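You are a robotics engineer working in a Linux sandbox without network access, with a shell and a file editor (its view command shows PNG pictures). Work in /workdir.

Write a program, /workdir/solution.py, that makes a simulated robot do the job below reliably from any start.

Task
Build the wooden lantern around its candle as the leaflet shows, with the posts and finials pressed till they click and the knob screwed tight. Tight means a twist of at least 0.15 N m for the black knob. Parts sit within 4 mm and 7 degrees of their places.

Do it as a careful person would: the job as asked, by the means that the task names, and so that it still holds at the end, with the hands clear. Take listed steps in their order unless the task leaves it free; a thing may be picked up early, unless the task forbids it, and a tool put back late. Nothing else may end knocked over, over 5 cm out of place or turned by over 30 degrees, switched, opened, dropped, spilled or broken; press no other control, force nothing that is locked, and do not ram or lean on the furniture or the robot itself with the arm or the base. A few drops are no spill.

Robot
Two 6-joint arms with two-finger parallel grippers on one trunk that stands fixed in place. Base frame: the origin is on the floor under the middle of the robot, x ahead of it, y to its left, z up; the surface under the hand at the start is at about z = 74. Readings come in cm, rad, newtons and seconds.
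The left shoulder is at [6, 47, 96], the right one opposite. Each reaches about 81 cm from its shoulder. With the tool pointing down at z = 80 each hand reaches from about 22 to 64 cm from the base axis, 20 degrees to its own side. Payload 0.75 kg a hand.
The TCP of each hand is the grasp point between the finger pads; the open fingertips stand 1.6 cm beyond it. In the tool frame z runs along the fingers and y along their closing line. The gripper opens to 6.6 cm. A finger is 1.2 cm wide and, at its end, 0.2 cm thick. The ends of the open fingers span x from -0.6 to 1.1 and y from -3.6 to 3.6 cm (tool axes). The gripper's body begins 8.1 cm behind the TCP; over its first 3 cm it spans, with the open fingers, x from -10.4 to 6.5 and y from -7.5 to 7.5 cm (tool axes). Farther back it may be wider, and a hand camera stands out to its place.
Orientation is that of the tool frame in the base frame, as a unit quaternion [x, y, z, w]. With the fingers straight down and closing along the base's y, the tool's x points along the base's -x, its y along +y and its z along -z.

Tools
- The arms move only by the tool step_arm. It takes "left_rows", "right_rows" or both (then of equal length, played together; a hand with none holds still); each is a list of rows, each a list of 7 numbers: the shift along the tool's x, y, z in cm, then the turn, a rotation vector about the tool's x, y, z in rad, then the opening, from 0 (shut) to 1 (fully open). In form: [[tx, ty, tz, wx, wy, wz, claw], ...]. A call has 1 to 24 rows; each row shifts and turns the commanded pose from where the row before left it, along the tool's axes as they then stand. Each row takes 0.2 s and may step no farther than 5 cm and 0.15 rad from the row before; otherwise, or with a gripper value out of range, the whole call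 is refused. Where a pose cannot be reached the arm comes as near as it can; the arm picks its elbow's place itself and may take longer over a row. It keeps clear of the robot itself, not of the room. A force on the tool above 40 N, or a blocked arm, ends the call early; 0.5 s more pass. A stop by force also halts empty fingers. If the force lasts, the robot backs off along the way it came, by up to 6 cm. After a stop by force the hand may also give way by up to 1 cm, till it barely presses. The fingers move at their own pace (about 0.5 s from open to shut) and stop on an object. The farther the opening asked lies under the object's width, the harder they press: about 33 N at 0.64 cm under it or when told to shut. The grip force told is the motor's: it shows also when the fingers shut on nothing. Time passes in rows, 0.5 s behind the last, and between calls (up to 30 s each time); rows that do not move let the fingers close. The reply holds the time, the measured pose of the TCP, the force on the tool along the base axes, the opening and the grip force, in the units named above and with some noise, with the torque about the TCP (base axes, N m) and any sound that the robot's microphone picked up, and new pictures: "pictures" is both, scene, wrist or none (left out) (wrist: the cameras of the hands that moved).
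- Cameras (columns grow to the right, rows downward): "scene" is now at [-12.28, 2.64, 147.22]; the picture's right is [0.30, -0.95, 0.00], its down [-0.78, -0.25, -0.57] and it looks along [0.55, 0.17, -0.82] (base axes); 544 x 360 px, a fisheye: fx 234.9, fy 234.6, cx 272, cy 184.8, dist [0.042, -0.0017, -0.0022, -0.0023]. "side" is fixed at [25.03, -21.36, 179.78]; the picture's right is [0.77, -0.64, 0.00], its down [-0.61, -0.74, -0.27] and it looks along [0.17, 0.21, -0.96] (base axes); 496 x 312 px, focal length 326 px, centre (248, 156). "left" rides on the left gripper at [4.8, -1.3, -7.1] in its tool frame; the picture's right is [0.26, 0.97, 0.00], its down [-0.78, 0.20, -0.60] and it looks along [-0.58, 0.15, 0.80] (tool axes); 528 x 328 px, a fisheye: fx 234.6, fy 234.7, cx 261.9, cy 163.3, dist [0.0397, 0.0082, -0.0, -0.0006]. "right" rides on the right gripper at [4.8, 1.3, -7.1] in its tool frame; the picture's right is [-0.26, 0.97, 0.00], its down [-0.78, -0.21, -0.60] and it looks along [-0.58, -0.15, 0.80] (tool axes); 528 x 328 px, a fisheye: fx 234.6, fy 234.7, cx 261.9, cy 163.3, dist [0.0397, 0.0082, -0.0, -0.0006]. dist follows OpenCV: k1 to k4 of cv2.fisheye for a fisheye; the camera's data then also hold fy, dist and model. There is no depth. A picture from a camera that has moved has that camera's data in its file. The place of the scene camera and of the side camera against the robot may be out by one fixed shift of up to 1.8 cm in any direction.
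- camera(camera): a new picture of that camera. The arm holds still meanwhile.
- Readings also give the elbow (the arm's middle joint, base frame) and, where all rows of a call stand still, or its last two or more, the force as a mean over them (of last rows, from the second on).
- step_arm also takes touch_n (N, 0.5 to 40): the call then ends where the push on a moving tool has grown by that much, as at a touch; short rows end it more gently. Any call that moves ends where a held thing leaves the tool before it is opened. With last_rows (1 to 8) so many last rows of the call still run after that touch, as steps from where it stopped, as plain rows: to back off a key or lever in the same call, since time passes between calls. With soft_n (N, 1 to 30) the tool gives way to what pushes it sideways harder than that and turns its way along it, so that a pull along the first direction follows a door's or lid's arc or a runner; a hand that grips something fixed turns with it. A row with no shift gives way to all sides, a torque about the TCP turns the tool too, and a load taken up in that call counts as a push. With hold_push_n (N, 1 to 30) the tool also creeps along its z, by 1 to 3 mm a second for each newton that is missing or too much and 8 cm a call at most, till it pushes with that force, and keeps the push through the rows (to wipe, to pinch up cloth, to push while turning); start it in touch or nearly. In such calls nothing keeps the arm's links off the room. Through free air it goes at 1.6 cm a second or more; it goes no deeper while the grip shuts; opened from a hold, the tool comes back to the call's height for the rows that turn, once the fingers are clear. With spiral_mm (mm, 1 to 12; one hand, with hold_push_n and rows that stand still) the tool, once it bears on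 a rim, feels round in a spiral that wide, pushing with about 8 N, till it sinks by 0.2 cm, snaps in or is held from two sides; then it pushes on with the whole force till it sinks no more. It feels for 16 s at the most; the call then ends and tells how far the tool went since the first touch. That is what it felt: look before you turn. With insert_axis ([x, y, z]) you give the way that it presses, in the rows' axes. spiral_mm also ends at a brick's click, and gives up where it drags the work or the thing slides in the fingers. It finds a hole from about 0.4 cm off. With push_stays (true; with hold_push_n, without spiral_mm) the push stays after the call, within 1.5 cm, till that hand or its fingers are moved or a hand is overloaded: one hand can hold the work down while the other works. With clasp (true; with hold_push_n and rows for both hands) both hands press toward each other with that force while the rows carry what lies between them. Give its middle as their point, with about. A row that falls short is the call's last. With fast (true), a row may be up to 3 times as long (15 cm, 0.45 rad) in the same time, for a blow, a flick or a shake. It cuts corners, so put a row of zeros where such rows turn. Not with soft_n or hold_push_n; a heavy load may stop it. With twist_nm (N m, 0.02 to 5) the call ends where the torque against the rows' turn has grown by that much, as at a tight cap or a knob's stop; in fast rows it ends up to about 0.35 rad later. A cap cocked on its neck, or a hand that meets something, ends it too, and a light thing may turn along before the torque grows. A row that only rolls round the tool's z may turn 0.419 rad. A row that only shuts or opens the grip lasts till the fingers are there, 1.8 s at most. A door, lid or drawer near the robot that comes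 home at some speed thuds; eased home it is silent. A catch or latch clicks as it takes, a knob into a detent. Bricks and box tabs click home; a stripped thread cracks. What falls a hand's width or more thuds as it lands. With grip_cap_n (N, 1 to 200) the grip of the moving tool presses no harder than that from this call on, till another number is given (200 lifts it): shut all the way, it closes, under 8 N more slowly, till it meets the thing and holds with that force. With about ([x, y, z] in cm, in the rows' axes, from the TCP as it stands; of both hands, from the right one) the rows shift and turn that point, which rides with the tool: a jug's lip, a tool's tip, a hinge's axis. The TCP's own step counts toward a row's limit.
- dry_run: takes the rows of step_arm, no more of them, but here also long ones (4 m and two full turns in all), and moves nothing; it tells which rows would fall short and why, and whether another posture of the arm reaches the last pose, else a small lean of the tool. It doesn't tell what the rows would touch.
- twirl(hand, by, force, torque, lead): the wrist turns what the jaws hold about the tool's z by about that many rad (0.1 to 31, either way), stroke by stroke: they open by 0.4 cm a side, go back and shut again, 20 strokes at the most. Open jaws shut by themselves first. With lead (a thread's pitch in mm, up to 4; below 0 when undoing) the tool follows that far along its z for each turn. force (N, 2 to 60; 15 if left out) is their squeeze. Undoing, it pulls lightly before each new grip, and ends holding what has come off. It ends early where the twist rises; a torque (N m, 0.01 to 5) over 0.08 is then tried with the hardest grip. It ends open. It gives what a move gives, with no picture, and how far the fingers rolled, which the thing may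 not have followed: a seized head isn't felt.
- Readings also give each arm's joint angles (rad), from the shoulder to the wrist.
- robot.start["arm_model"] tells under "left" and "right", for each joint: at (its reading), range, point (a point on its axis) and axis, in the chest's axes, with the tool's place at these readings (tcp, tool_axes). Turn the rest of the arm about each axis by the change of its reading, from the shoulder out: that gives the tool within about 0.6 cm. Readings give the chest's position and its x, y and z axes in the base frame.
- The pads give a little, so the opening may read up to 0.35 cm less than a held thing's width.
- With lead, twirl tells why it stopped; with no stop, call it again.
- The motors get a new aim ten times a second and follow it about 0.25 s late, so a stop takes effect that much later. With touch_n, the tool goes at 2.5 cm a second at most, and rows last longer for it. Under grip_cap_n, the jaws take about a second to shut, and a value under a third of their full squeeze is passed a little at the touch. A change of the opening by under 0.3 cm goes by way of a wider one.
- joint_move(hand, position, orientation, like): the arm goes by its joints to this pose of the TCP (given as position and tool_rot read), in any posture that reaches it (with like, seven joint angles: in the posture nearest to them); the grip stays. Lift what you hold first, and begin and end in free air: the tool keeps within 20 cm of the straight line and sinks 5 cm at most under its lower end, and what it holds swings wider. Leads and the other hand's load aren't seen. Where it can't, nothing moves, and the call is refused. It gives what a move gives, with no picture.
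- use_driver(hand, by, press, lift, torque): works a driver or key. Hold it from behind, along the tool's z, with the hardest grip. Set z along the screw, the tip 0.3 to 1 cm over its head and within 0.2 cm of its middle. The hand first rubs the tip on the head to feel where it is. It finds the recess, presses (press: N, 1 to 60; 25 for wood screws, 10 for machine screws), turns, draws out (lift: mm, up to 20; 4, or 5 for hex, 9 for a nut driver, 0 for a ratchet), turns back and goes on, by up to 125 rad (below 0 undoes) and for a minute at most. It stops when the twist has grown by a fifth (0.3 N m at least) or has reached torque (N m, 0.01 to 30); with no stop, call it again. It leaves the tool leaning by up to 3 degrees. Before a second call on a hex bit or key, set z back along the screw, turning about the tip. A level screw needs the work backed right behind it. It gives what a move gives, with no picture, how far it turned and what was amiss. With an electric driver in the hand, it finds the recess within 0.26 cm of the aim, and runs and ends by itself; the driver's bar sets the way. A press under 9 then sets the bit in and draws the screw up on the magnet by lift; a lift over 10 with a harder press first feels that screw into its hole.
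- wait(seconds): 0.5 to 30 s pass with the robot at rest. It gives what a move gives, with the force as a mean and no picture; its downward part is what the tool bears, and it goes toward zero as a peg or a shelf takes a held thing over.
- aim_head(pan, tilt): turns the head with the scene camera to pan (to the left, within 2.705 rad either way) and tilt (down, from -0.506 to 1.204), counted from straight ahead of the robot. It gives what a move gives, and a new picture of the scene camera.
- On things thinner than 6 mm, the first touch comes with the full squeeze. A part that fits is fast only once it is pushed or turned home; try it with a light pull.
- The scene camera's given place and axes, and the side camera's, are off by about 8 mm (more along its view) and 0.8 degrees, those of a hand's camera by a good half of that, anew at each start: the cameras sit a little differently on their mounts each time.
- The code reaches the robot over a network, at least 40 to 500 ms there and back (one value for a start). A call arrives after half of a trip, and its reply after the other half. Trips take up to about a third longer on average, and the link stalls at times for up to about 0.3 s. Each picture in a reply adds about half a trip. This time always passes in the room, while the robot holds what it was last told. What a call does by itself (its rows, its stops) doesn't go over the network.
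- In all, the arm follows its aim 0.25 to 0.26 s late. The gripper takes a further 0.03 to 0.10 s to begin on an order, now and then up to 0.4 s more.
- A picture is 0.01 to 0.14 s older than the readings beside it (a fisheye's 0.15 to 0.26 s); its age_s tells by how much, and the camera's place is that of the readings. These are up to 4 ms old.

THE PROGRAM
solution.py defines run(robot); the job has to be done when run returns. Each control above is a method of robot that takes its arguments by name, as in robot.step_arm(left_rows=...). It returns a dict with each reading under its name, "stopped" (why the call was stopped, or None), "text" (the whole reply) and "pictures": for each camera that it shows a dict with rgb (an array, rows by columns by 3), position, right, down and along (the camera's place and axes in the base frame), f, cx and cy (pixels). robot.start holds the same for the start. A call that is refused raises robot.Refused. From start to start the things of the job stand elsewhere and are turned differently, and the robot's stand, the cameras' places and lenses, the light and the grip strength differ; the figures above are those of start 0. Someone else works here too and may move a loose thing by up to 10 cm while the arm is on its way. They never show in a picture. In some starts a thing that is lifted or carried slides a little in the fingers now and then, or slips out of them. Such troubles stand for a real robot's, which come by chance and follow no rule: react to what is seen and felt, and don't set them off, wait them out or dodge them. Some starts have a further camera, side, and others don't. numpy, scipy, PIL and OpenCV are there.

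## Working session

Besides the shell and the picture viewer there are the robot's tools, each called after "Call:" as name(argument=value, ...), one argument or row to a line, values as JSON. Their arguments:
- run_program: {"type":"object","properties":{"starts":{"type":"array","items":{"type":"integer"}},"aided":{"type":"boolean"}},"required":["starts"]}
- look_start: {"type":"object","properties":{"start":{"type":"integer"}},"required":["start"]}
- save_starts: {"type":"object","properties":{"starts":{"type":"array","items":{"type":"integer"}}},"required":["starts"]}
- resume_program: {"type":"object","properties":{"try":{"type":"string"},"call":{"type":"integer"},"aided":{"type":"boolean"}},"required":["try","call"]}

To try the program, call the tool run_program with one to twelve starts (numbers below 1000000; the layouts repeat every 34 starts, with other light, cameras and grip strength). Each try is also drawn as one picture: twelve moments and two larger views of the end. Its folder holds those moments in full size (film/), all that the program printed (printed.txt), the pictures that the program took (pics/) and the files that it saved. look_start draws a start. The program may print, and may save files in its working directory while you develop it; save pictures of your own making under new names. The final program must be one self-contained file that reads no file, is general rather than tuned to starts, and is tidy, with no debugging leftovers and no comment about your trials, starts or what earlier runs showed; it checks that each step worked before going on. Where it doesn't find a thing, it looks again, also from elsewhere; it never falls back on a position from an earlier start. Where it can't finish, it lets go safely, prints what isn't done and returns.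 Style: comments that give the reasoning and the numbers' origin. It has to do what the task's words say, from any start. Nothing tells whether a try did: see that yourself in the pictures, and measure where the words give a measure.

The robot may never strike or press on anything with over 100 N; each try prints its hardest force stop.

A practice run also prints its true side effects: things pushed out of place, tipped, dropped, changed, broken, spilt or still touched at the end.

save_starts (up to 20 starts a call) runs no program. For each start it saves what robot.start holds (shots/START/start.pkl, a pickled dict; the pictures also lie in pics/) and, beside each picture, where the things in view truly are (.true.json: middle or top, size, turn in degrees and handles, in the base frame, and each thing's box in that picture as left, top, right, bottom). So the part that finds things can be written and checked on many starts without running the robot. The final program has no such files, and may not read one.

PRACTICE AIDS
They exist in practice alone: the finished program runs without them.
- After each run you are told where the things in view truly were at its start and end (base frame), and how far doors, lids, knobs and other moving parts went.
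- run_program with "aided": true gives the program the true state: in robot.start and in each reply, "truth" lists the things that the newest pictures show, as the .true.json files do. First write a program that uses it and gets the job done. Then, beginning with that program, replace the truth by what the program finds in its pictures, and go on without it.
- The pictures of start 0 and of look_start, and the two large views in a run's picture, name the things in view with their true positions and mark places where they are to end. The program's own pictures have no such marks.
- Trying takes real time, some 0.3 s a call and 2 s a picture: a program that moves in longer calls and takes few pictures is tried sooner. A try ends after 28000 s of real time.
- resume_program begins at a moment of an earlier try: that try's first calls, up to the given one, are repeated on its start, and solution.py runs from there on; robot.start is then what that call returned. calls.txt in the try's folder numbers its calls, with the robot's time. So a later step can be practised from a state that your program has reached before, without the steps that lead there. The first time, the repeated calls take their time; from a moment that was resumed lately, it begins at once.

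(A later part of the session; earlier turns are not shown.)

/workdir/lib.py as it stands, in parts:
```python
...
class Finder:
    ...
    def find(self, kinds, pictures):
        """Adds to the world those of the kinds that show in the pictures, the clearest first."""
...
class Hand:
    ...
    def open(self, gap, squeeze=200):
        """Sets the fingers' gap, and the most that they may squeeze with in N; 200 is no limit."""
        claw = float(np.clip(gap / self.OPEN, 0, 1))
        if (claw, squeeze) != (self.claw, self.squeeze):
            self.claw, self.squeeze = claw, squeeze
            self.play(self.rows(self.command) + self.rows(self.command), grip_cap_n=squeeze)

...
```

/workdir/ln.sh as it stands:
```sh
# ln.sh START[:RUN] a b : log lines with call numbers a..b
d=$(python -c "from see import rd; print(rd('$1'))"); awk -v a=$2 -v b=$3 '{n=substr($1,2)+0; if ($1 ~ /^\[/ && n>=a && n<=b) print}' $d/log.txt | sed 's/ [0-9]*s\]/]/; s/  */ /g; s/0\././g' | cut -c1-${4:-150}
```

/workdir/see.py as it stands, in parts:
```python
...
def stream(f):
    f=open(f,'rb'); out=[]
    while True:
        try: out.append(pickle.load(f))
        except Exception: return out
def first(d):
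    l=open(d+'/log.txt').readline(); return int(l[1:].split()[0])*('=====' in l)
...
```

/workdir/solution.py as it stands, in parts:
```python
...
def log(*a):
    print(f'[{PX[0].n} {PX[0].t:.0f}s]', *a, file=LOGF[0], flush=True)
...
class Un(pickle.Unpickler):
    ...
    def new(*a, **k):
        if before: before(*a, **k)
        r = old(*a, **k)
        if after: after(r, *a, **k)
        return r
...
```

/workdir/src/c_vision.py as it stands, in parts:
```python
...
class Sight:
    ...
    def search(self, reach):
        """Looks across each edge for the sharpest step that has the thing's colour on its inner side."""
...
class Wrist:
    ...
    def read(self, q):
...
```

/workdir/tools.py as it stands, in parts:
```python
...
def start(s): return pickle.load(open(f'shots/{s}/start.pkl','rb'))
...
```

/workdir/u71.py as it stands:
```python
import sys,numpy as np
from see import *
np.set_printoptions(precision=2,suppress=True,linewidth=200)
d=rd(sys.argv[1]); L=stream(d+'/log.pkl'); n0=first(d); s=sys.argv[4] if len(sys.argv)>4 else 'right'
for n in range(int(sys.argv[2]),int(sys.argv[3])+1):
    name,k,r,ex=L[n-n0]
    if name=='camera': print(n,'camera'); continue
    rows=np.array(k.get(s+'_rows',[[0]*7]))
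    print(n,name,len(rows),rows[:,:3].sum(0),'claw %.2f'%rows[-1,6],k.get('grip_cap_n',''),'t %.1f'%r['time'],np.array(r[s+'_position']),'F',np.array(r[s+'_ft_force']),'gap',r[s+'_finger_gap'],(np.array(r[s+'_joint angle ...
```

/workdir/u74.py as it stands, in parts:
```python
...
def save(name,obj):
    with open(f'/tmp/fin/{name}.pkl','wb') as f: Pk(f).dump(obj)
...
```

```bash
cd /workdir; export OMP_NUM_THREADS=1 OPENBLAS_NUM_THREADS=1; cat ev.py; sh ln.sh 106 1255 1345 170
```

```text
# forced replay of insertions: ev.py VARIANT kind starts...   (looks are repeated whatever the program would decide)
from u80 import *
V=sys.argv[1]; KIND=sys.argv[2]
if 'g' in V: SHAPES['post']=post_shape(tenon=1.1 if 't' in V else 0)
if 'z' in V:
    _i=Sight.__init__
    def init(s,picture,thing,T,others):
        _i(s,picture,thing,T,others)
        if thing.kind=='fingers': return
        v=unit(carry(inverse(T),picture.T[:3,3])-s.edges[:,:3]); k=s.rim|(np.minimum((v*s.edges[:,6:9]).sum(1),(v*s.edges[:,9:12]).sum(1))>.2)
        s.edges,s.rim=s.edges[k],s.rim[k]; s.count=len(s.edges)
    Sight.__init__=init
if 'n' in V: Bench.slips=lambda s:()
def checkpoint(*a): pass
def forced(a,cp,sh,text,maxlooks=14):
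    b=load(a,cp); os.chdir('/workdir'); bench=b.bench; R=PX[0].r; SEEN.clear()
    m=re.search(r'plan '+KIND+r' (\w+) .*?\[(.*?)\] -> \[(.*?)\]',text); hand=bench.hands[m[1]]; at,to=(np.array(m[k].split(),float) for k in (2,3))
    part=min(b.loose(KIND),key=lambda t:norm(t.pose()[:3,3]-at)); roof=next((p for p in b.fitted if p.kind=='roof'),None)
    seat=min(seats_for(KIND,bench.base,roof),key=lambda s:norm(s.pose()[:3,3]-to))
    if seat.has(part) or norm(seat.pose()[:3,3]-to)>1 or norm(part.pose()[:3,3]-at)>1: return None
    OPT.update(focus=part,seat=seat,plan=None); part.loosen(bench.finder.doubt(KIND,.1 if part.parent else .2))
    sinks={int(x) for x in re.findall(r'\[(\d+) \d+s\] (?:sink|wiggle)',text)}; felt={int(x[0]):np.array(x[1].split(),float) for x in re.findall(r'\[(\d+) \d+s\] felt \[(.*?)\]',text)}
    shuts=[int(x) for x in re.findall(r'\[(\d+) \d+s\] shut',text)]; sh=shuts[1] if shuts[1:2]==[sh+1] else sh
    end=int(re.findall(r'\[(\d+) \d+s\]',text)[-1]); looks=[]; touched=False; carried=0; entered=None; tr=[0]
    for n in range(cp+1,end):
        name,k,r,_=R.L[n-R.n0]
        if name=='camera':
            if hand.held and touched: b.fitter.jolt(hand); touched=False
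            if hand.held and carried==1: part.loosen([0.1,0.02,0.1,0.004,0.03,0.006],about=TIP/2)
            x0=bench.world.x[part.unknowns].copy(); p=bench.look(bench.hands[k['camera']])
            if hand.held:
                carried+=1; tru=[t for t in r.get('truth',[]) if KIND.split()[-1] in t['name']]; base=[t for t in r.get('truth',[]) if 'base' in t['name']]; err=np.full(3,np.nan)
                if tru and base and carried>2:
                    e=part.middle()-bench.base.middle(); err=min((e-(np.array(t['centre'])-base[0]['centre']) for t in tru),key=norm)
                looks.append((k['camera']==hand.side,p.sights[part].share,p.sights[part].worth.sum(),norm((bench.world.x[part.unknowns]-x0)[:3]),*err))
                if len(looks)>=maxlooks: break
        else:
            if name=='joint_move': break
            hand.call(name,**k); touched|=n in sinks
            if n in felt and 'f' in V and felt[n][2]<2: part.nominal=shifted(part.nominal,felt[n])
            if n==sh:
                before=inverse(hand.pose())@part.pose(); grip=carry(before,GRIPS[KIND][0]*UP); ax=before[:3,:2]; y=ax[:,abs(ax[1]).argmax()]; y=y*np.sign(y[1])
                if GRIPS[KIND][3]>4: y=unit(np.array([0,1.,0])-before[:3,2]*before[1,2])
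                part.put(pose(grip*[1,0,1],turn(cross(y,np.array([0.,1,0]))))@pose(-grip)@before,np.zeros(6),hand.fingers); part.loosen([0.06,0.03,0.06,0.006,0.015,0.01],about=grip); hand.held=part
            if hand.held and n>sh+1 and hand.gap>GRIPS[KIND][2]+.3: break
            if hand.held and n in sinks and entered is None and seat.height(part)<seat.gates[0]-.25 and seat.aside(part)<.45: entered=seat.miss(part)[:2]
    if 'snap' not in text and seat.clicks: entered=None
    return np.array(looks),entered,open('/tmp/rp%s/log.txt'%V).read().count('trace '+KIND)
import rp
def load(a,n,to=10**9):
    d=rd(a); os.makedirs('/tmp/rp'+V,exist_ok=True); os.chdir('/tmp/rp'+V); LOGF[:]=[open('log.txt','w')]; rp.DOTS=open('dots.pkl','wb'); B[:]=[]
    PX[:]=[Proxy(Replay(d,n,to),n)]; B.append(Un(open(f'{d}/cp{n}.pkl','rb')).load()); return B[0]
if __name__=='__main__':
    out={}
    for a in sys.argv[3:]:
        for cp,sh,text in steps(a,KIND)[:4]:
            r=forced(a,cp,sh,text)
            if r is not None and len(r[0]): out[a,cp]=r
    pickle.dump(out,open(f'/tmp/ev_{KIND}_{V}.pkl','wb'))
    L=np.vstack([r[0] for r in out.values()]); own=L[:,0]>0; E=np.array([norm(r[1]) for r in out.values() if r[1] is not None]); err=abs(L[:,4:]-np.nanmedian(L[:,4:],0))
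    print(V,len(out),'share own %.2f (p10 %.2f) other %.2f (p10 %.2f)'%(L[own,1].mean(),np.quantile(L[own,1],.1),L[~own,1].mean(),np.quantile(L[~own,1],.1)),'jump p50 %.3f p90 %.3f'%tuple(np.quantile(L[:,3],[.5,.9])),
      'err p50',np.nanquantile(err,.5,0),'p90',np.nanquantile(err,.9,0),'p98',np.nanquantile(err,.98,0),'entered',len(E),'%.3f'%E.mean(),'traces',sum(r[2] for r in out.values()))
[1255] look r .86 bead .86/17 miss 4,6,261/9,4,0 in 10,11,15
[1256] sink .55 up -.67 miss -7,-6,166/7,2,0
[1257] sink .70 up -.46 miss -10,-5,117/5,1,0
[1258] sink 1.00 up -.19 miss -14,-2,44/1,-2,0
[1259] sink .83 up .29 miss -8,-15,10/-7,-3,0
[1260] look l .85 bead .74/50 miss 2,-6,10/-4,-2,0 in 10,9,12
[1261] look r .87 bead .90/15 miss 2,-6,10/-4,-3,0 in 9,9,12
[1265] look l .88 bead .73/65 
[1266] look r .89 bead .79/32 
[1266] left bead miss 4,-1,10/0,0,0
[1266] ===== knob cpu 317 min 72
[1266] plan knob right cost 1.7 tilt .0 open 4.3 lean .00 [ 56.54 -47.4 74.54] -> [4.82 -7.98 95.93] q [.79 1.35 .04 .96 1.38] [ .62 .91 .04 1.57 -2.46]
[1269] look r .94 knob .84/40 off [ -.09 .08 -11.14]
[1272] look r .88 knob .93/41 off [-. .07 -2.3 ]
[1274] look r .84 knob .95/41 off [. .1 .08]
[1275] shut 2.88 6
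[1276] shut 2.5 200
[1276] X new Missing('the knob is not where it was') < step add carry_out transfer begin take
[1280] ===== knob cpu 320 min 73
[1283] look r .89 
[1283] found 1 of 1 [('kno', 56.4, -47.3)]
[1283] plan knob right cost 1.7 tilt .0 open 4.3 lean .00 [ 56.41 -47.31 74.5 ] -> [4.82 -7.99 95.92] q [.79 1.36 .04 .96 .08] [ .62 .91 .04 1.57 -2.46]
[1285] look r .86 knob .84/41 off [ .02 . -11.02]
[1288] look r .91 knob .93/40 off [-.01 . -2.32]
[1290] look r .95 knob .95/40 off [-.02 -.01 .05]
[1291] shut 2.6 6
[1292] shut 2.53 200
[1294] look r .90 knob .95/21 in 2,-8,3
[1297] look r .87 knob .91/22 miss -1,-15,202/-4,-8,0 in 8,-12,19
[1298] look l .82 knob .74/12 miss -2,-16,201/-3,-12,0 in 8,-11,22
[1299] hover 0 miss 15,2,112/1,-4,0 aim -1,0
[1300] look r .88 knob .86/22 miss 16,3,115/1,-3,0 in 8,-12,21
[1301] look l .81 knob .77/11 miss 15,3,114/2,-4,0 in 7,-11,22
[1302] hover 1 miss -1,-10,104/2,-2,0 aim -1,0
[1303] look r .85 knob .91/22 miss 4,-13,102/3,-1,0 in 8,-12,22
[1304] look l .85 knob .89/11 miss 4,-13,102/3,-2,0 in 8,-12,23
[1305] hover 2 miss 3,4,113/3,2,0 aim -1,0
[1306] look r .90 knob .86/22 miss 4,2,113/3,5,0 in 8,-12,20
[1307] look l .84 knob .73/11 miss 3,2,113/3,4,0 in 8,-12,21
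[1308] sink .55 up .42 miss 7,-7,94/9,-5,0
[1309] look r .90 knob .82/22 miss 8,-11,96/11,-3,0 in 8,-13,21
[1310] look l .83 knob .71/10 miss 8,-11,96/12,-6,0 in 8,-12,25
[1311] hover 3 miss 8,-7,104/-4,1,0 aim -4,5
[1312] look r .91 knob .95/21 miss 5,-13,106/-4,3,0 in 10,-14,23
[1313] look l .82 knob .77/10 miss 4,-13,105/-3,0,0 in 9,-13,26
[1314] hover 4 miss -5,6,110/-1,-3,0 aim -4,5
[1315] look r .91 knob 1.00/21 miss -3,8,113/2,-3,0 in 9,-13,26
[1316] look l .85 knob .82/10 miss -3,8,113/2,-5,0 in 9,-13,27
[1317] sink .57 up .50 miss -3,10,102/9,-12,0
[1318] look r .90 knob .95/21 miss -2,9,105/9,-7,0 in 10,-14,23
[1319] look l .85 knob .82/10 miss -2,9,104/10,-10,0 in 9,-13,26
[1321] roll 2.60 twist -.00 lag 4 base yaw 1.292
[1323] ! step_arm ['heard: thud, thud']
[1324] roll -2.60 twist -.01 lag -3 base yaw 1.292
[1326] look r .81 knob .02/40 
[1327] look l .85 knob .00/7 
[1328] centred 0 height .78 off [ .03 .1 -.02]
[1329] shut .0 12
[1329] X new Trouble('the knob is not between the fingers') < step add carry_out transfer put screw
[1333] ===== knob cpu 332 min 75
[1333] plan knob right cost 3.9 tilt .0 open 4.3 lean .00 [4.77 -7.85 96.72] -> [4.78 -7.85 95.94] q [ .62 .88 .04 1.6 -1.39] [ .62 .91 .04 1.57 -2.46]
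[1336] look r .82 knob .03/41 off [-.14 .12 -5.34]
[1339] look r .81 knob .05/41 off [ .08 -.05 -2.35]
[1341] look r .77 knob .02/41 off [ .07 -.08 -.13]
[1343] look r .76 knob .07/44 off [ .07 -.04 .07]
[1344] shut .0 6
[1345] shut .0 200
[1345] X new Missing('the knob is not where it was') < step add carry_out transfer begin take
```

```bash
cd /workdir; cat src/c_*.py
```

```text
# ---------------------------------------------------------------- pictures

class Picture:
    """One picture with its lens, its pose T, and how much each pixel has of each of the kit's colours."""

    def __init__(self, data, camera):
        self.camera, self.T, self.q = camera, camera.pose(), camera.parent and camera.parent.q
        self.focus = np.array([data['f'], data.get('fy', data['f'])])
        self.centre = np.array([data['cx'], data['cy']]) - 0.5   # counted from the first pixel's middle
        self.fisheye = np.array(data['dist']) if data.get('model') == 'fisheye' else None
        rgb = cv2.GaussianBlur(data['rgb'].astype(np.float32), (0, 0), 0.6)
        rows, columns = rgb.shape[:2]
        self.inside = np.zeros((rows, columns), np.uint8)
        cv2.circle(self.inside, (columns // 2, rows // 2), round(1.19 * data['f']), 1, -1)   # the lens's circle
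        self.inside[:3] = self.inside[-3:] = self.inside[:, :3] = self.inside[:, -3:] = 0
        self.free = self.inside.copy()
        # Colour steps count half as much again as brightness steps: shadows make none.
        tones = cv2.transform(rgb, np.array([[1 / 3, 1 / 3, 1 / 3], [1.5, -1.5, 0], [0, 1.5, -1.5]]))
        self.tones = (tones * 64).astype(np.int16)   # whole numbers save memory
        self.paint, self.sights = self._colours(cv2.GaussianBlur(rgb, (0, 0), 0.5)), {}

    def _colours(self, rgb):
        """Colours are judged against the grey table, which takes out exposure and colour cast."""
        grid = np.mgrid[34:76:1.5, -60:60:1.5, TABLE:TABLE + 1].reshape(3, -1).T
        spots = self.pixels(grid)
        seen = self.sample(rgb, spots)[self.has(self.inside, spots)] + 1
        seen = seen[seen[:, 1] > 85]
        if self.camera.greys:
            known = np.median(np.diff(np.log(self.camera.greys)), 0)
            grey = seen[(abs(np.diff(np.log(seen)) - known) < [0.04, 0.06]).all(1)]
        else:   # trays, wood and floor are all more yellow than the table
            yellow = np.log(seen[:, 1] / seen[:, 2])
            grey = seen[abs(yellow - np.quantile(yellow, 0.2)) < 0.04]
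        if len(grey) > 60 or not self.camera.greys:
            self.camera.greys.append(np.median(grey, 0))
        # The cast belongs to the camera, the brightness also to the view.
        greys = np.array(self.camera.greys)
        table = np.median(greys / greys[:, 1:2], 0) * np.sqrt(greys[-1, 1] * np.median(greys[:, 1]))
        level = np.log((rgb + 12) / (table + 12).astype(np.float32))
        red, yellow, light = level[..., 0] - level[..., 1], level[..., 1] - level[..., 2], level[..., 1]
        paint = [None] * 6
        paint[GREEN] = ramp(-red, 0.025, 0.06) * ramp(yellow, 0.03, 0.09)
        paint[BROWN] = ramp(red, 0.07, 0.14)
        paint[CREAM] = ramp(yellow, 0.04, 0.13) * ramp(red, -0.045, -0.015) * ramp(-red, -0.2, -0.12) * ramp(light, -0.7, -0.4)
        plain = ramp(-yellow, -0.1, -0.04) * ramp(-red, -0.1, -0.05)
        paint[GREY] = plain * ramp(light, -1.1, -0.7)
        paint[WHITE] = plain * np.clip(ramp(light, 0.02, 0.2) + ramp(-yellow, 0.02, 0.08), 0, 1) * ramp(light, -0.2, 0)
        paint[BLACK] = ramp(-light, 0.55, 0.95) * ramp(-red, -0.2, -0.1)
        return [(layer * 255).astype(np.uint8) for layer in paint]

    def pixels(self, points):
        seen = (points - self.T[:3, 3]) @ self.T[:3, :3]
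        if self.fisheye is None:
            scale = 1 / np.maximum(seen[..., 2], 1e-3)
        else:
            aside = np.hypot(seen[..., 0], seen[..., 1]) + 1e-9
            angle = np.minimum(np.arctan2(aside, seen[..., 2]), 1.6)
            k, square = self.fisheye, angle * angle
            scale = angle * (1 + square * (k[0] + square * (k[1] + square * (k[2] + square * k[3])))) / aside
        return self.centre + self.focus * seen[..., :2] * scale[..., None]

    @staticmethod
    def sample(image, spots):
        flat = spots.reshape(-1, 2).astype(np.float32)
        padded = np.concatenate([flat, np.zeros((-len(flat) % 256, 2), np.float32)]).reshape(-1, 256, 2)
        values = cv2.remap(image, padded, None, cv2.INTER_LINEAR, borderMode=cv2.BORDER_REPLICATE)
        return values.reshape(-1, *image.shape[2:])[:len(flat)].reshape(*spots.shape[:-1], *image.shape[2:])

    @staticmethod
    def has(mask, spots):
        index = np.clip(spots + 0.5, 0, [mask.shape[1] - 1, mask.shape[0] - 1]).astype(int)
        return mask[index[..., 1], index[..., 0]] > 0

    def shows(self, thing):
        """The share of its edges that were found, and how many were sought, of a thing and all that it carries."""
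        sights = [sight for other, sight in self.sights.items() if other is thing or other.under(thing)]
        return agreement(sights), sum(sight.worth.sum() for sight in sights)

    def blot(self, mask, corners, border=0):
        """Clears from the mask what the convex body with these corners covers."""
        corners = np.asarray(corners)
        share = np.linspace(0, 1, 6)[:, None, None, None]   # a fisheye bends the edges
        spots = self.pixels((corners * share + corners[:, None] * (1 - share)).reshape(-1, 3))
        hull = cv2.convexHull(np.clip(spots, -2000, 2000).round().astype(np.int32))
        cv2.fillConvexPoly(mask, hull, 0)
        if border:
            cv2.polylines(mask, [hull], True, 0, 2 * border)


class Sight:
    """The edges of one thing in one picture: where they should be, and where they are found."""

    def __init__(self, picture, thing, T, others):
        self.picture, self.thing = picture, thing
        eye = picture.T[:3, 3]
        own_eye = carry(inverse(T), eye)
        edges = thing.shape.outline(own_eye)
        points = carry(T, edges[:, :3])
        keep = picture.has(picture.inside if thing.kind == 'fingers' else picture.free, picture.pixels(points))
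        view = unit(own_eye - edges[:, :3])
        facing = np.minimum((view * edges[:, 6:9]).sum(1), (view * edges[:, 9:12]).sum(1))
        rim = facing <= 0
        keep &= norm(cross(edges[:, 3:6], view)) > 0.15   # not seen end on
        if thing.kind != 'fingers':
            keep &= norm(points - eye) > 7   # very near, the error of the camera's place is too large
            # The edges of a face that is only grazed run into the outline, and black on black shows none.
            keep &= rim | (facing > 0.2) & (thing.kind != 'finial')
        middle = carry(T, thing.shape.middle) - eye
        for shape, place in [(thing.shape, T)] + others if keep.any() else ():
            way = carry(place, shape.middle) - eye
            span = shape.radius / norm(way) + thing.shape.radius / norm(middle)
            if keep.any() and (span > 0.7 or norm(unit(way) - unit(middle)) < 1.1 * span):
                back = inverse(place)
                keep[keep] = ~shape.hides(carry(back, points[keep]), carry(back, eye))
        self.edges, self.rim = edges[keep], rim[keep]
        self.count, self.reach, self.share, self.worth = len(self.edges), None, 0.0, np.zeros(0)

    def project(self, T):
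        """Works out each point's pixel, and how that moves across the edge as the thing does."""
        points = carry(T, self.edges[:, :3])
        self.spots = self.picture.pixels(points)
        slope = (self.picture.pixels(points[:, None] + 1e-3 * np.eye(3)) - self.spots[:, None]) / 1e-3
        along = np.einsum('ni,nij->nj', self.edges[:, 3:6] @ T[:3, :3].T, slope)
        out = np.einsum('ni,nij->nj', (self.edges[:, 6:9] + self.edges[:, 9:12]) @ T[:3, :3].T, slope)
        across = unit(along[:, ::-1] * [1, -1])
        self.across = across * np.where((across * out).sum(1) < 0, -1, 1)[:, None]
        # Points nearer than 4 px to each other read the same pixels and so count for less.
        self.worth = np.minimum(norm(along) * self.edges[:, 13] / 4, 1)
        push = np.einsum('nij,nj->ni', slope, self.across)
        self.lever = np.c_[push, cross(points - carry(T, self.thing.shape.middle), push)]

    def doubt(self, covariance):
        """How far, in pixels, the edges may lie from where they are expected."""
        return 2.5 * np.sqrt(np.quantile(((self.lever @ covariance) * self.lever).sum(1), 0.8))

    def search(self, reach):
        """Looks across each edge for the sharpest step that has the thing's colour on its inner side."""
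        self.reach = reach
        stride = max(0.5, reach / 16)
        steps = np.arange(-round(reach / stride) - 5, round(reach / stride) + 6) * stride
        line = self.spots[:, None] + steps[:, None] * self.across[:, None]
        aside = 1.3 * self.across[:, None, ::-1] * [1, -1]
        tones = self.picture.sample(self.picture.tones, np.array([line - aside, line, line + aside])).mean(0) / 64
        sharp = norm(tones[:, 3:] - tones[:, :-3]) / np.sqrt(tones[:, 3:, 0] + tones[:, :-3, 0] + 16)
        paint = np.zeros(line.shape[:2])
        for colour in np.unique(self.edges[:, 12]):
            rows = self.edges[:, 12] == colour
            paint[rows] = self.picture.sample(self.picture.paint[int(colour)], line[rows]) / 255
        inner, outer = np.maximum(paint[:, :-9], paint[:, 2:-7]), paint[:, 9:]
        before, middle, after = sharp[:, 2:-4], sharp[:, 3:-3], sharp[:, 4:-2]
        where = (steps[:-9] + steps[9:]) / 2
        contrast = np.maximum(inner - outer, 0)
        if reach > 9:   # from afar only the border of the colour can be told from other edges
            fits = contrast * self.rim[:, None]
        else:
            fits = np.where(self.rim[:, None], (inner + contrast) / 2, np.maximum(inner, outer) / 2)
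        peak = (middle >= before) & (middle > after) & (middle > 0.3) & (fits > 0.12)
        score = peak * np.sqrt(middle) * fits * np.exp(-0.5 * (where / (0.6 * reach)) ** 2)
        best = np.arange(self.count), score.argmax(1)
        bend = np.minimum(before[best] - 2 * middle[best] + after[best], -1e-6)
        offset = where[best[1]] + stride * np.clip((before[best] - after[best]) / bend / 2, -1, 1)
        self.found = self.spots + offset[:, None] * self.across
        self.hit = score[best] > 0
        if self.thing.kind != 'fingers':
            self.hit &= self.picture.has(self.picture.free, self.found)

    def evidence(self):
        """The normal equations for the step of the thing against the camera."""
        miss = ((self.found - self.spots) * self.across).sum(1)
        self.share = (self.worth * self.hit * (abs(miss) < 1.1)).sum() / self.worth.sum()
        noise = max(0.5, self.reach / 5)
        weight = self.worth * self.hit / (1 + (miss / (2 * noise)) ** 2) ** 2 / noise ** 2
        # Blur and glare swell or shrink an outline by about 0.3 px; a seventh unknown takes that up.
        lever = np.c_[self.lever, self.rim]
        H, g = lever.T @ (lever * weight[:, None]), lever.T @ (weight * miss)
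        swell = H[:6, 6] / (H[6, 6] + 1 / 0.3 ** 2)
        H, g = H[:6, :6] - np.outer(swell, H[6, :6]), g[:6] - swell * g[6]
        # However many points agree, no picture fixes a thing better than to a third of a pixel.
        distance = norm(self.thing.middle() - self.picture.T[:3, 3])
        limit = max(0.015, 0.6 * noise * distance / self.picture.focus[0])
        damping = np.eye(6) + H * np.repeat([limit, limit / self.thing.shape.radius], 3) ** 2
        return np.linalg.solve(damping, H), np.linalg.solve(damping, g)

    def misfit(self, T):
        """How far off the edges remain on average, in cm, when the thing is shifted from T to where it fits best."""
        worst = 0.12   # an edge that is farther off counts as missing
        if self.count < 10:
            return worst
        for reach in (6, 4, 2.5, 2.5):
            self.project(T)
            self.search(reach)
            H, g = self.evidence()
            T = shifted(T, np.linalg.solve(H[:3, :3] + np.eye(3) / 0.4 ** 2, g[:3]))
        self.project(T)
        self.search(4)
        miss = ((self.found - self.spots) * self.across).sum(1)[self.hit]
        miss = abs(miss - np.median(miss)) if len(miss) else miss   # blur swells the whole outline alike
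        scale = norm(self.picture.T[:3, 3] - T[:3, 3]) / self.picture.focus[0]
        return worst - np.maximum(worst - scale * miss, 0).sum() / self.count


def agreement(sights):
    """The share of all the edges sought that were found in their places."""
    return sum(s.share * s.worth.sum() for s in sights) / (sum(s.worth.sum() for s in sights) + 1e-9)


# ---------------------------------------------------------------- the estimate of where everything is

class Frame:
    """A pose under a parent frame, with six unknowns in the estimate that nudge it."""

    def __init__(self, world, T, doubt, parent=None):
        self.world, self.unknowns = world, world.allot(6)
        self.put(T, doubt, parent)

    def put(self, T, doubt, parent=None):
        self.nominal, self.parent = T, parent
        self.world.forget(self.unknowns, doubt)

    def loosen(self, doubt, about=None):
        """Adds doubt; that of the turn may be about another point of the parent frame."""
        lever = np.eye(6)
        if about is not None:
            lever[:3, 3:] = skew(about - self.local()[:3, 3])
        self.world.P[self.unknowns, self.unknowns] += lever @ np.diag(np.square(doubt)) @ lever.T

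    def local(self):
        return nudged(self.nominal, self.world.x[self.unknowns])

    def pose(self):
        return self.local() if self.parent is None else self.parent.pose() @ self.local()

    def lever(self, point):
        """How the unknowns shift and turn a point that rides on this frame."""
        if self.parent is None:
            lever, axes = np.zeros((6, len(self.world.x))), np.eye(3)
        else:
            lever, axes = self.parent.lever(point), self.parent.pose()[:3, :3]
        lever[:3, self.unknowns] = np.hstack([axes, skew(self.pose()[:3, 3] - point) @ axes])
        lever[3:, self.unknowns] = np.hstack([np.zeros((3, 3)), axes])
        return lever

    def under(self, frame):
        return self.parent is not None and (self.parent is frame or self.parent.under(frame))


class Camera(Frame):
    def __init__(self, world, T, doubt, parent=None):
        super().__init__(world, T, doubt, parent)
        self.greys = []   # the table's colour in each of its pictures


class Thing(Frame):
    def __init__(self, world, kind, T, doubt, parent=None):
        super().__init__(world, T, doubt, parent)
        self.kind, self.shape = kind, SHAPES.get(kind)

    def middle(self):
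        return carry(self.pose(), self.shape.middle)


class Wrist:
    """Where a hand truly is, given its motors' readings q.

    The task says that a hand lies some millimetres and up to 6 degrees off its readings. That is
    modelled as a zero error of each joint, a sag of the three loaded joints, a shift and tip of
    the arm's foot, and a small remainder that wanders as the arm moves.
    """
    DOUBT = np.array([0.02, 0.012, 0.012, 0.04, 0.04, 0.04] + [0.012] * 3 + [0.5, 0.5, 0.7, 0.005, 0.005])
    WANDER = np.array([0.07] * 3 + [0.0025] * 3)
    parent = None

    def __init__(self, world, side, q):
        self.world, self.side, self.q = world, side, q
        self.errors, self.rest = world.allot(14), world.allot(6)
        world.forget(self.errors, self.DOUBT)
        world.forget(self.rest, self.WANDER)
        self.known = None, None

    def read(self, q):
        moved = step_to(linkage(self.side, q)[0], linkage(self.side, self.q)[0])
        kept = 0.9 * np.exp(-norm(moved[:3]) / 15 - norm(moved[3:]))
        self.q = q
        x, P = self.world.x, self.world.P
        x[self.rest] *= kept
        P[self.rest] *= kept
        P[:, self.rest] *= kept
        P[self.rest, self.rest] += (1 - kept ** 2) * np.diag(self.WANDER ** 2)

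    def _model(self, q):
        errors = self.world.x[self.errors]
        load = np.diag(loads(self.side, q))[:, [1, 2, 4]]
        T, points, axes = linkage(self.side, q + errors[:6] + load @ errors[6:9])
        foot = pose(SHOULDER[self.side] + errors[9:12], turn([*errors[12:], 0])) @ pose(-SHOULDER[self.side])
        return nudged(foot @ T, self.world.x[self.rest]), points, axes, load

    def _now(self):
        key = self.q.tobytes() + self.world.x[self.errors.start:self.rest.stop].tobytes()
        if key != self.known[0]:
            self.known = key, self._model(self.q)
        return self.known[1]

    def pose(self, q=None):
        return (self._now() if q is None else self._model(q))[0]

    def lever(self, point):
        T, points, axes, load = self._now()
        joints = np.vstack([cross(axes, point - points).T, axes.T])

        def rigid(origin):
            return np.block([[np.eye(3), skew(origin - point)], [np.zeros((3, 3)), np.eye(3)]])

        lever = np.zeros((6, len(self.world.x)))
        lever[:, self.errors] = np.hstack([joints, joints @ load, rigid(SHOULDER[self.side])[:, :5]])
        lever[:, self.rest] = rigid(T[:3, 3])
        return lever

    def under(self, frame):
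        return False


class World:
    """A Kalman filter over the errors of arms and cameras and the poses of all things."""
    # The farthest, in pixels, that a thing's edges are sought: large plain things can be followed
    # from far off, small ones would be mistaken for their neighbours.
    REACH = {'tray': 48, 'base': 40, 'fingers': 40, 'roof': 12, 'post': 7, 'panel': 7, 'rack': 7, 'sticks': 7}

    def __init__(self):
        self.x, self.P, self.things = np.zeros(0), np.zeros((0, 0)), []

    def allot(self, count):
        self.x, self.P = np.pad(self.x, (0, count)), np.pad(self.P, (0, count))
        return slice(len(self.x) - count, len(self.x))

    def forget(self, unknowns, doubt):
        self.x[unknowns] = self.P[unknowns] = self.P[:, unknowns] = 0
        self.P[unknowns, unknowns] = np.diag(np.square(doubt))

    def add(self, kind, T, doubt, parent=None):
        self.things.append(Thing(self, kind, T, doubt, parent))
        return self.things[-1]

    def of(self, *kinds):
        return [thing for thing in self.things if thing.kind in kinds]

    def sight(self, picture, thing):
        others = [(other.shape, other.pose()) for other in self.things if other is not thing]
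        return Sight(picture, thing, thing.pose(), [] if thing.kind == 'fingers' else others)

    def study(self, picture, things, tries=2):
        """Improves the estimate from one picture; returns each thing's Sight.

        A fit that finds few edges may have caught the wrong ones. It is then repeated with more
        doubt about the camera's pose, and from other likely turns of it; the best fit counts.
        """
        start, P, camera = self.x.copy(), self.P, picture.camera
        slack = camera.parent.rest if camera.parent else camera.unknowns
        wider = P.copy()
        wider[slack, slack] += np.diag((4 * Wrist.WANDER) ** 2)
        lever = camera.lever(picture.T[:3, 3])[3:]
        kicks = 1.3 * np.linalg.solve(np.linalg.cholesky(lever @ wider @ lever.T), lever @ wider)
        fits = []
        for k, kick in enumerate([0, 0, *kicks, *-kicks][:tries]):
            self.x, self.P = start + kick, wider if k else P
            fitted, sights = self._fit(picture, things, start)
            fits.append((agreement(sights.values()) - 0.08 * (k > 0), -k, self.x, fitted, sights))
            if fits[-1][0] > 0.68:
                break
        share, _, x, fitted, sights = max(fits)
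        self.x, self.P = (start, P) if tries > 2 and share < 0.35 else (x, fitted)
        picture.T = camera.pose()
        return sights

    def anchor(self, picture, things):
        """Fits the pose of a hand's earlier picture to what has been learnt since. That teaches nothing else."""
        wrist = picture.camera.parent
        kept = self.x, self.P, wrist.q
        self.x, self.P, wrist.q = self.x.copy(), np.zeros_like(self.P), picture.q
        self.forget(wrist.rest, 2 * Wrist.WANDER)
        self.study(picture, things)
        self.x, self.P, wrist.q = kept

    def trace(self, picture, thing, slips):
        """Follows a thing that may have slipped by a mix of three steps; returns the best fit's share and unknowns."""
        start, P = self.x, self.P
        family = [other for other in self.things if other is thing or other.under(thing)]
        self.P = np.zeros_like(P)
        self.P[thing.unknowns, thing.unknowns] = 0.3 * slips.T @ slips + np.diag(spread(0.02, 0.02, 0.003, 0.003) ** 2)
        fits = []
        for mix in sorted(itertools.product((0, -1, 1), repeat=3), key=norm):
            self.x = start.copy()
            self.x[thing.unknowns] += mix @ slips
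            sights = self._fit(picture, family, self.x.copy())[1]
            fits.append((agreement(sights.values()) - 0.02 * norm(mix), self.x[thing.unknowns].tolist()))
            if fits[-1][0] > 0.75:
                break
        self.x, self.P = start, P
        return max(fits)

    def _fit(self, picture, things, start):
        """Fits the things' edges, from far to near."""
        camera, P = picture.camera, self.P
        picture.T = camera.pose()
        placed = {thing: (thing.shape, thing.pose()) for thing in self.things}
        sights, doubted = {}, set()
        for attempt in range(8):
            used, wide = [], False
            for thing in things:
                old = sights.get(thing)
                if old is None or (old.reach or 99) > 6:   # what is hidden changes with larger steps
                    others = [entry for other, entry in placed.items() if thing.kind != 'fingers' and other is not thing]
                    sights[thing] = Sight(picture, thing, thing.pose(), others)
                sight = sights[thing]
                if sight.count < 6 or thing in doubted:
                    sight.reach = 2.5
                    continue
                sight.project(thing.pose())
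                lever = thing.lever(thing.middle()) - camera.lever(thing.middle())
                reach, limit = sight.doubt(lever @ P @ lever.T), self.REACH.get(thing.kind, 12)
                if reach > 1.5 * limit and attempt < 3:
                    wide = True
                    continue
                last = old.reach if old is not None and old.reach else None
                sight.search(float(np.clip(reach, 2.5, limit) if last is None else max(2.5, np.clip(reach, last / 2.2, last / 1.4))))
                wide |= sight.reach > 2.5
                used.append((sight, lever))
            if not used:
                continue
            levers = np.vstack([lever for _, lever in used])
            spread_out = levers @ self.P
            for _ in range(3):
                H, g = zip(*(sight.evidence() for sight, _ in used))
                H = block_diag(*H)
                gain = np.linalg.solve((np.eye(len(H)) + H @ spread_out @ levers.T).T, spread_out).T
                self.x = start + gain @ (np.concatenate(g) + H @ levers @ (self.x - start))
                picture.T = camera.pose()
                for sight, _ in used:
                    sight.project(sight.thing.pose())
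            P = self.P - gain @ H @ spread_out
            placed = {thing: (thing.shape, thing.pose()) for thing in self.things}
            # A thing whose edges are mostly missing is not where it was thought; it must not pull at the rest.
            missing = {sight.thing for sight, _ in used if sight.reach <= 2.5 and sight.share < 0.3}
            doubted |= missing
            if not wide and not missing:
                break
        if not used:
            self.x, P = start, self.P
        return (P + P.T) / 2, sights
```

```bash
cd /workdir; export OMP_NUM_THREADS=1 OPENBLAS_NUM_THREADS=1; rm -f v/a.png; python see.py s106 1274 1283 1290 1294 1297 1318 1319 1326 --raw --cols=4 --sc=0.9; python u71.py 106 1274 1276; python u71.py 106 1290 1293;  python u71.py 106 1317 1324; cat see.py | head -50
```

```text
1274 camera
1275 step_arm 2 [0. 0. 0.] claw 0.00 6 t 2037.9 [ 57.16 -47.16  76.23] F [-3.6  0.1  1.1] gap 2.88 [ -16  794 1361   44  958 1384]
1276 step_arm 2 [0. 0. 0.] claw 0.00 200 t 2039.0 [ 57.15 -47.15  76.15] F [3.2 0.8 1.3] gap 2.5 [ -16  794 1365   44  951 1384]
1290 camera
1291 step_arm 2 [0. 0. 0.] claw 0.00 6 t 2068.0 [ 57.   -47.15  76.13] F [3.6 0.2 0.8] gap 2.6 [ -19  794 1368   51  956   79]
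1292 step_arm 2 [0. 0. 0.] claw 0.00 200 t 2069.0 [ 56.86 -47.14  76.12] F [-7.4 -0.3  2.2] gap 2.53 [ -19  794 1368   51  963   79]
1293 step_arm 7 [-0.71  0.27 -4.03] claw 0.00  t 2071.1 [ 56.91 -47.11  78.65] F [ 1.8  0.3 -4.6] gap 2.53 [ -19  744 1367   51 1009   79]
1317 step_arm 5 [0.01 0.03 0.58] claw 0.00  t 2109.4 [41.34 -7.18 98.62] F [9.2 9.5 4.8] gap 2.53 [  827   635   871    49  1600 -2442]
1318 camera
1319 camera
1320 step_arm 24 [0. 0. 0.] claw 0.00  t 2116.2 [41.21 -7.26 98.72] F [-0.8 -0.9 -1.4] gap 2.45 [ 827  628  880   49 1600  920]
1321 step_arm 13 [0. 0. 0.] claw 0.00  t 2119.5 [41.13 -7.36 98.54] F [-5.2 -6.1 -5.2] gap 2.45 [ 827  628  885   49 1599 2599]
1322 step_arm 2 [0. 0. 0.] claw 0.65 200 t 2120.8 [41.13 -7.34 98.57] F [ 1.1  0.9 -0.6] gap 4.25 [ 827  628  885   49 1599 2599]
1323 step_arm 24 [0. 0. 0.] claw 0.65  t 2126.3 [41.17 -7.23 98.88] F [2.3 3.9 1.6] gap 4.25 [ 827  627  876   51 1602 -682]
1324 step_arm 15 [0. 0. 0.] claw 0.65  t 2130.0 [41.18 -7.19 98.82] F [ 1.9  1.2 -0.9] gap 4.25 [  829   627   880    49  1597 -2601]
# see.py START[:RUN] call call ... [--raw] [--crop=x0,y0,x1,y1] [--sc=2] [--cols=2]: pictures with the fitted edges
import sys,pickle,glob,os,cv2,numpy as np
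from PIL import Image
from tools import sheet
def rd(a):
    s,_,n=a.partition(':'); return sorted(glob.glob(f'/workdir/runs/{"%03d"%int(n) if n else "*"}_start{s}'))[-1]
def stream(f):
    f=open(f,'rb'); out=[]
    while True:
        try: out.append(pickle.load(f))
        except Exception: return out
def first(d):
    l=open(d+'/log.txt').readline(); return int(l[1:].split()[0])*('=====' in l)
def pics(d):
    L=stream(d+'/log.pkl'); n0=first(d); out={}
    for c in('left','right','scene','side'):
        F=sorted(glob.glob(f'{d}/pics/*_{c}.png'),key=lambda f:int(os.path.basename(f).split('_')[0])); use=[k for k,e in enumerate(L) if c in e[2]['pictures']]
        for k,f in zip(use[::-1],F[::-1]): out.setdefault(n0+k,{})[c]=f
    return L,n0,out
if __name__=='__main__':
    o=dict(a[2:].partition('=')[::2] for a in sys.argv if a.startswith('--')); A=[a for a in sys.argv[1:] if not a.startswith('--')]
    ims=[]; lab=[]; sc=float(o.get('sc',1.5))
    for a in A:
        if a[0]=='s' or a is A[0]: d=rd(a.lstrip('s')); L,n0,P=pics(d); D={e[0]:e for e in stream(d+'/dots.pkl')}; continue
        n=int(a); f=list(P[n].values())[0]; im=np.array(Image.open(f).convert('RGB')); h,w=im.shape[:2]
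        if 'gamma' in o: im=(255*(im/255)**float(o['gamma'])).astype(np.uint8)
        im=cv2.resize(im,None,fx=sc,fy=sc,interpolation=cv2.INTER_CUBIC)
        if n in D and 'raw' not in o:
            free=np.unpackbits(D[n][3])[:h*w].reshape(h,w); cs,_=cv2.findContours(cv2.resize(free,None,fx=sc,fy=sc,interpolation=0),cv2.RETR_LIST,cv2.CHAIN_APPROX_SIMPLE); cv2.drawContours(im,cs,-1,(90,90,255),1)
            for u,v,g in D[n][2]: cv2.circle(im,(int(((u+.5)*sc-.5)*16),int(((v+.5)*sc-.5)*16)),14,(0,255,255) if g else (255,0,0),-1,cv2.LINE_AA,4)
        if 'crop' in o: x0,y0,x1,y1=(int(float(v)*sc) for v in o['crop'].split(',')); im=im[y0:y1,x0:x1]
        ims.append(im); lab.append(n)
    sheet(ims,int(o.get('cols',2)),'/workdir/v/a.png',1,lab)
```

View /workdir/v/a.png

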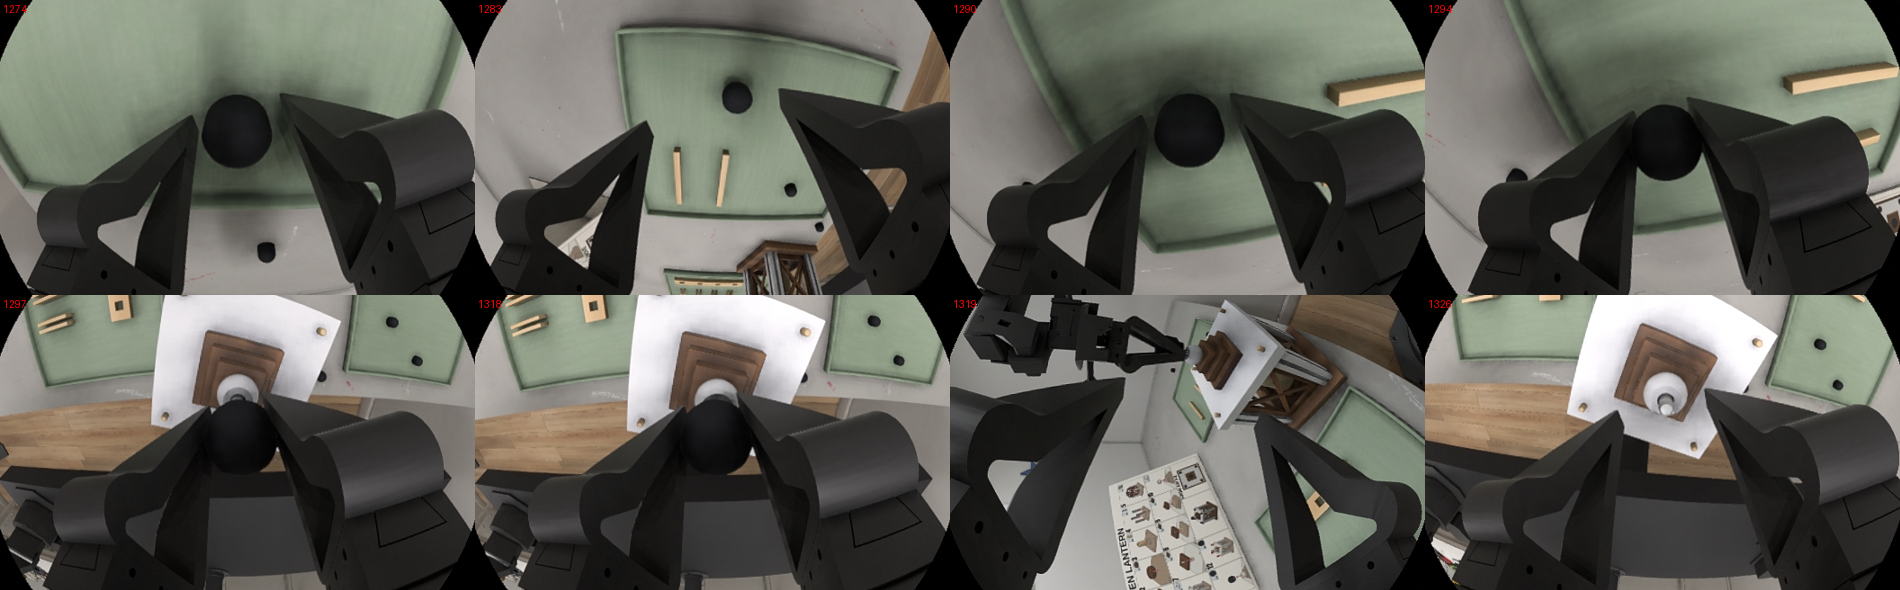

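```bash
cd /workdir; export OMP_NUM_THREADS=1 OPENBLAS_NUM_THREADS=1; grep -n "knob\|SCREW" src/b_*.py; cat > u81.py <<'EOF'
import glob,re,sys
from see import stream,first
import numpy as np
for d in sorted(glob.glob('runs/02[0-9]_start*')):
    try: t=open(d+'/log.txt').read()
    except: continue
    k=t.find('===== knob')
    if k<0: continue
    t=t[k:]; L=None
    m=re.search(r'\[(\d+) \d+s\] roll ',t)
    if not m: continue
    pre=t[:m.start()].split('\n'); n=int(m[1])
    shut=re.findall(r'shut ([\d.]+) 200','\n'.join(pre))
    sinks=[re.sub(r'^\[\d+ \d+s\] ','',x) for x in pre if ' sink ' in x]
    lastlook=re.findall(r'miss (\S+)',pre[-2])
    cen=re.findall(r'centred \d+ height ([\d.]+)',t)[:3]
    L=stream(d+'/log.pkl'); n0=first(d); side=re.search(r'plan knob (\w+)',t)[1]
    z=[L[j-n0][2][side+'_position'][2] for j in range(n-5,n+1) if L[j-n0][0]!='camera']
    print(d[5:], side[0], shut[-1:], len(sinks), sinks[-1:] , lastlook, 'z',z,'cen',cen)
EOF
python u81.py | sed "s/'//g; s/0\././g"
```

```text
141:ROOF_TOP, SCREW_TOP = 1.42, 7.7
164:    roof.box(0, 0, ROOF_TOP, 4.8, 1.15, 1.15, (1,), CREAM).cylinder(0, 0, 4.8, SCREW_TOP, 0.36, (1,))
172:    knob = shapes['knob'] = Shape(BLACK, 0.3).cylinder(0, 0, 0, 0.9, 1.08, (-1,))
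173:    knob.cylinder(0, 0, 0.9, 1.86, 1.48, (-1,)).ball(1.86, 1.48, 1.24)
022_start68 l [2.87] 2 [sink .27 up .56 miss -2,-2,82/-15,-1,0] [-2,-2,82/-15,-1,0] z [98.27, 98.23, 98.22, 98.25] cen [.72, .61, .50]
022_start72 r [2.8] 2 [sink .27 up .55 miss 7,2,80/10,-14,0] [7,2,80/10,-14,0] z [98.97, 98.96, 98.9, 98.86] cen [.67, .57, .44]
022_start74 r [2.8] 2 [sink .27 up .47 miss -3,-8,75/8,-4,0] [-3,-8,75/8,-4,0] z [98.64, 98.44, 98.36, 98.17] cen [.64, .57, .48]
022_start76 l [2.76] 2 [sink .27 up .06 miss 6,-3,31/-3,6,0] [6,-3,31/-3,6,0] z [97.78, 97.75, 97.66, 97.23, 97.2] cen [.10, .59, .58]
022_start77 l [2.79] 2 [sink .27 up .62 miss -1,-5,88/-13,-22,0] [-1,-5,88/-13,-22,0] z [98.45, 98.45, 98.42, 98.35] cen [.74, .65, .55]
022_start78 l [2.77] 2 [sink .27 up .62 miss -3,2,89/-9,-8,0] [-3,2,89/-9,-8,0] z [98.52, 98.52, 98.46, 98.49] cen [.79, .72, .61]
023_start80 l [2.84] 1 [sink .54 up .28 miss -5,-3,81/-1,7,0] [-8,1,85/-10,4,0] z [98.22, 98.06, 97.86] cen [.79, .67, .53]
023_start81 l [2.88] 3 [sink .64 up .48 miss 6,2,101/-12,4,0] [6,0,100/-23,4,0] z [98.57, 98.49, 98.5] cen [.74, .64, .53]
023_start82 l [2.89] 1 [sink .61 up .32 miss -3,-4,85/1,2,0] [-3,-4,80/-23,-1,0] z [98.5, 98.5, 98.42] cen [.69, .59, .47]
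023_start83 l [2.8] 1 [sink .67 up .31 miss -5,0,84/-6,-1,0] [-2,0,83/-1,1,0] z [98.75, 98.72] cen [.80, .76, .73]
023_start84 l [2.88] 1 [sink .66 up .31 miss -5,-4,84/-8,-6,0] [6,-2,89/-28,-9,0] z [98.7, 98.78, 98.82] cen [.75, .68, .58]
023_start85 l [2.88] 3 [sink .57 up .32 miss 4,1,84/-3,-3,0] [1,1,84/-5,-6,0] z [98.61, 98.64, 98.65] cen [.76, .64, .53]
023_start86 l [2.85] 1 [sink .63 up .29 miss 5,-5,82/-9,-6,0] [4,-5,83/-11,-7,0] z [98.63, 98.55, 98.48] cen [.74, .62, .52]
023_start87 r [2.88] 1 [sink .60 up .23 miss 4,-3,76/5,-1,0] [-1,1,78/3,-2,0] z [98.91, 99.18, 99.02] cen [.70, .59, .49]
023_start88 r [2.78] 1 [sink .65 up .29 miss -6,-2,82/3,3,0] [-4,-2,82/2,2,0] z [98.59, 98.58, 98.58] cen [.75, .62, .50]
023_start89 l [2.65] 1 [sink .97 up .11 miss 5,-15,64/-36,5,0] [-2,-2,76/-40,1,0] z [97.91, 97.75, 97.7] cen [.73, .63, .52]
023_start90 l [2.88] 1 [sink .55 up .31 miss -3,-6,83/-5,1,0] [0,-6,84/-23,-3,0] z [98.79, 98.7, 98.67] cen [.73, .62, .52]
023_start91 l [2.77] 1 [sink .62 up .29 miss 1,2,82/-3,0,0] [2,6,83/-2,-2,0] z [98.65, 98.56, 98.52] cen [.77, .64, .54]
026_start106 r [2.53] 2 [sink .57 up .50 miss -3,10,102/9,-12,0] [-2,9,104/10,-10,0] z [98.62, 98.72, 98.54] cen [.78]
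026_start126 l [2.59] 1 [sink .65 up .31 miss -6,-3,85/-6,0,0] [0,0,86/-8,0,0] z [98.09, 98.18, 98.23] cen [.75, .66, .54]
026_start127 l [2.88] 1 [sink .56 up .35 miss -2,-4,89/-8,-4,0] [2,2,83/-2,-1,0] z [98.38, 98.39] cen [.86, .82, .79]
026_start128 r [2.88] 1 [sink .63 up .18 miss 3,-4,71/0,2,0] [0,-1,81/-1,0,0] z [98.57, 98.47, 98.05] cen [.75, .66, .50]
026_start130 l [2.74] 3 [sink .64 up .28 miss 6,-3,81/-2,-8,0] [1,-5,83/-5,-12,0] z [98.8, 98.7, 98.67] cen [.74, .66, .56]
026_start131 l [2.78] 1 [sink .64 up .33 miss -1,-7,86/-6,-1,0] [0,-4,89/-11,-4,0] z [98.57, 98.53, 98.46] cen [.81, .70, .60]
026_start132 l [2.79] 1 [sink .67 up .35 miss -2,-7,88/-4,-7,0] [0,-2,87/-3,-9,0] z [98.35, 98.49, 98.37] cen [.75, .64, .53]
026_start133 r [2.77] 1 [sink .53 up .33 miss -6,-2,86/4,-5,0] [2,-4,87/2,-4,0] z [98.56, 98.66] cen [.83, .80, .76]
026_start143 r [2.82] 1 [sink .65 up .34 miss -2,-7,87/3,2,0] [-1,-5,87/-1,5,0] z [98.55, 98.5] cen [.82, .77, .76]
026_start147 l [2.58] 1 [sink .05 up .33 miss -5,2,94/-7,-2,0] [-5,-1,89/-25,2,0] z [98.38, 98.25, 98.17] cen [.78, .68, .56]
```

```bash
cd /workdir; export OMP_NUM_THREADS=1 OPENBLAS_NUM_THREADS=1; rm -f v/a.png; python see.py s106 1315 1318 1326 --crop=190,40,350,200 --cols=3 --sc=4 --gamma=0.6; cp v/a.png v/b.png; python see.py s106 1310 1316 1319 --crop=180,20,320,130 --cols=3 --sc=4.5 --gamma=0.6; python -c "
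from PIL import Image
a=Image.open('v/a.png');b=Image.open('v/b.png');c=Image.new('RGB',(max(a.width,b.width),a.height+b.height));c.paste(b,(0,0));c.paste(a,(0,b.height));c.save('v/a.png')"
```

```text
(no output)
```

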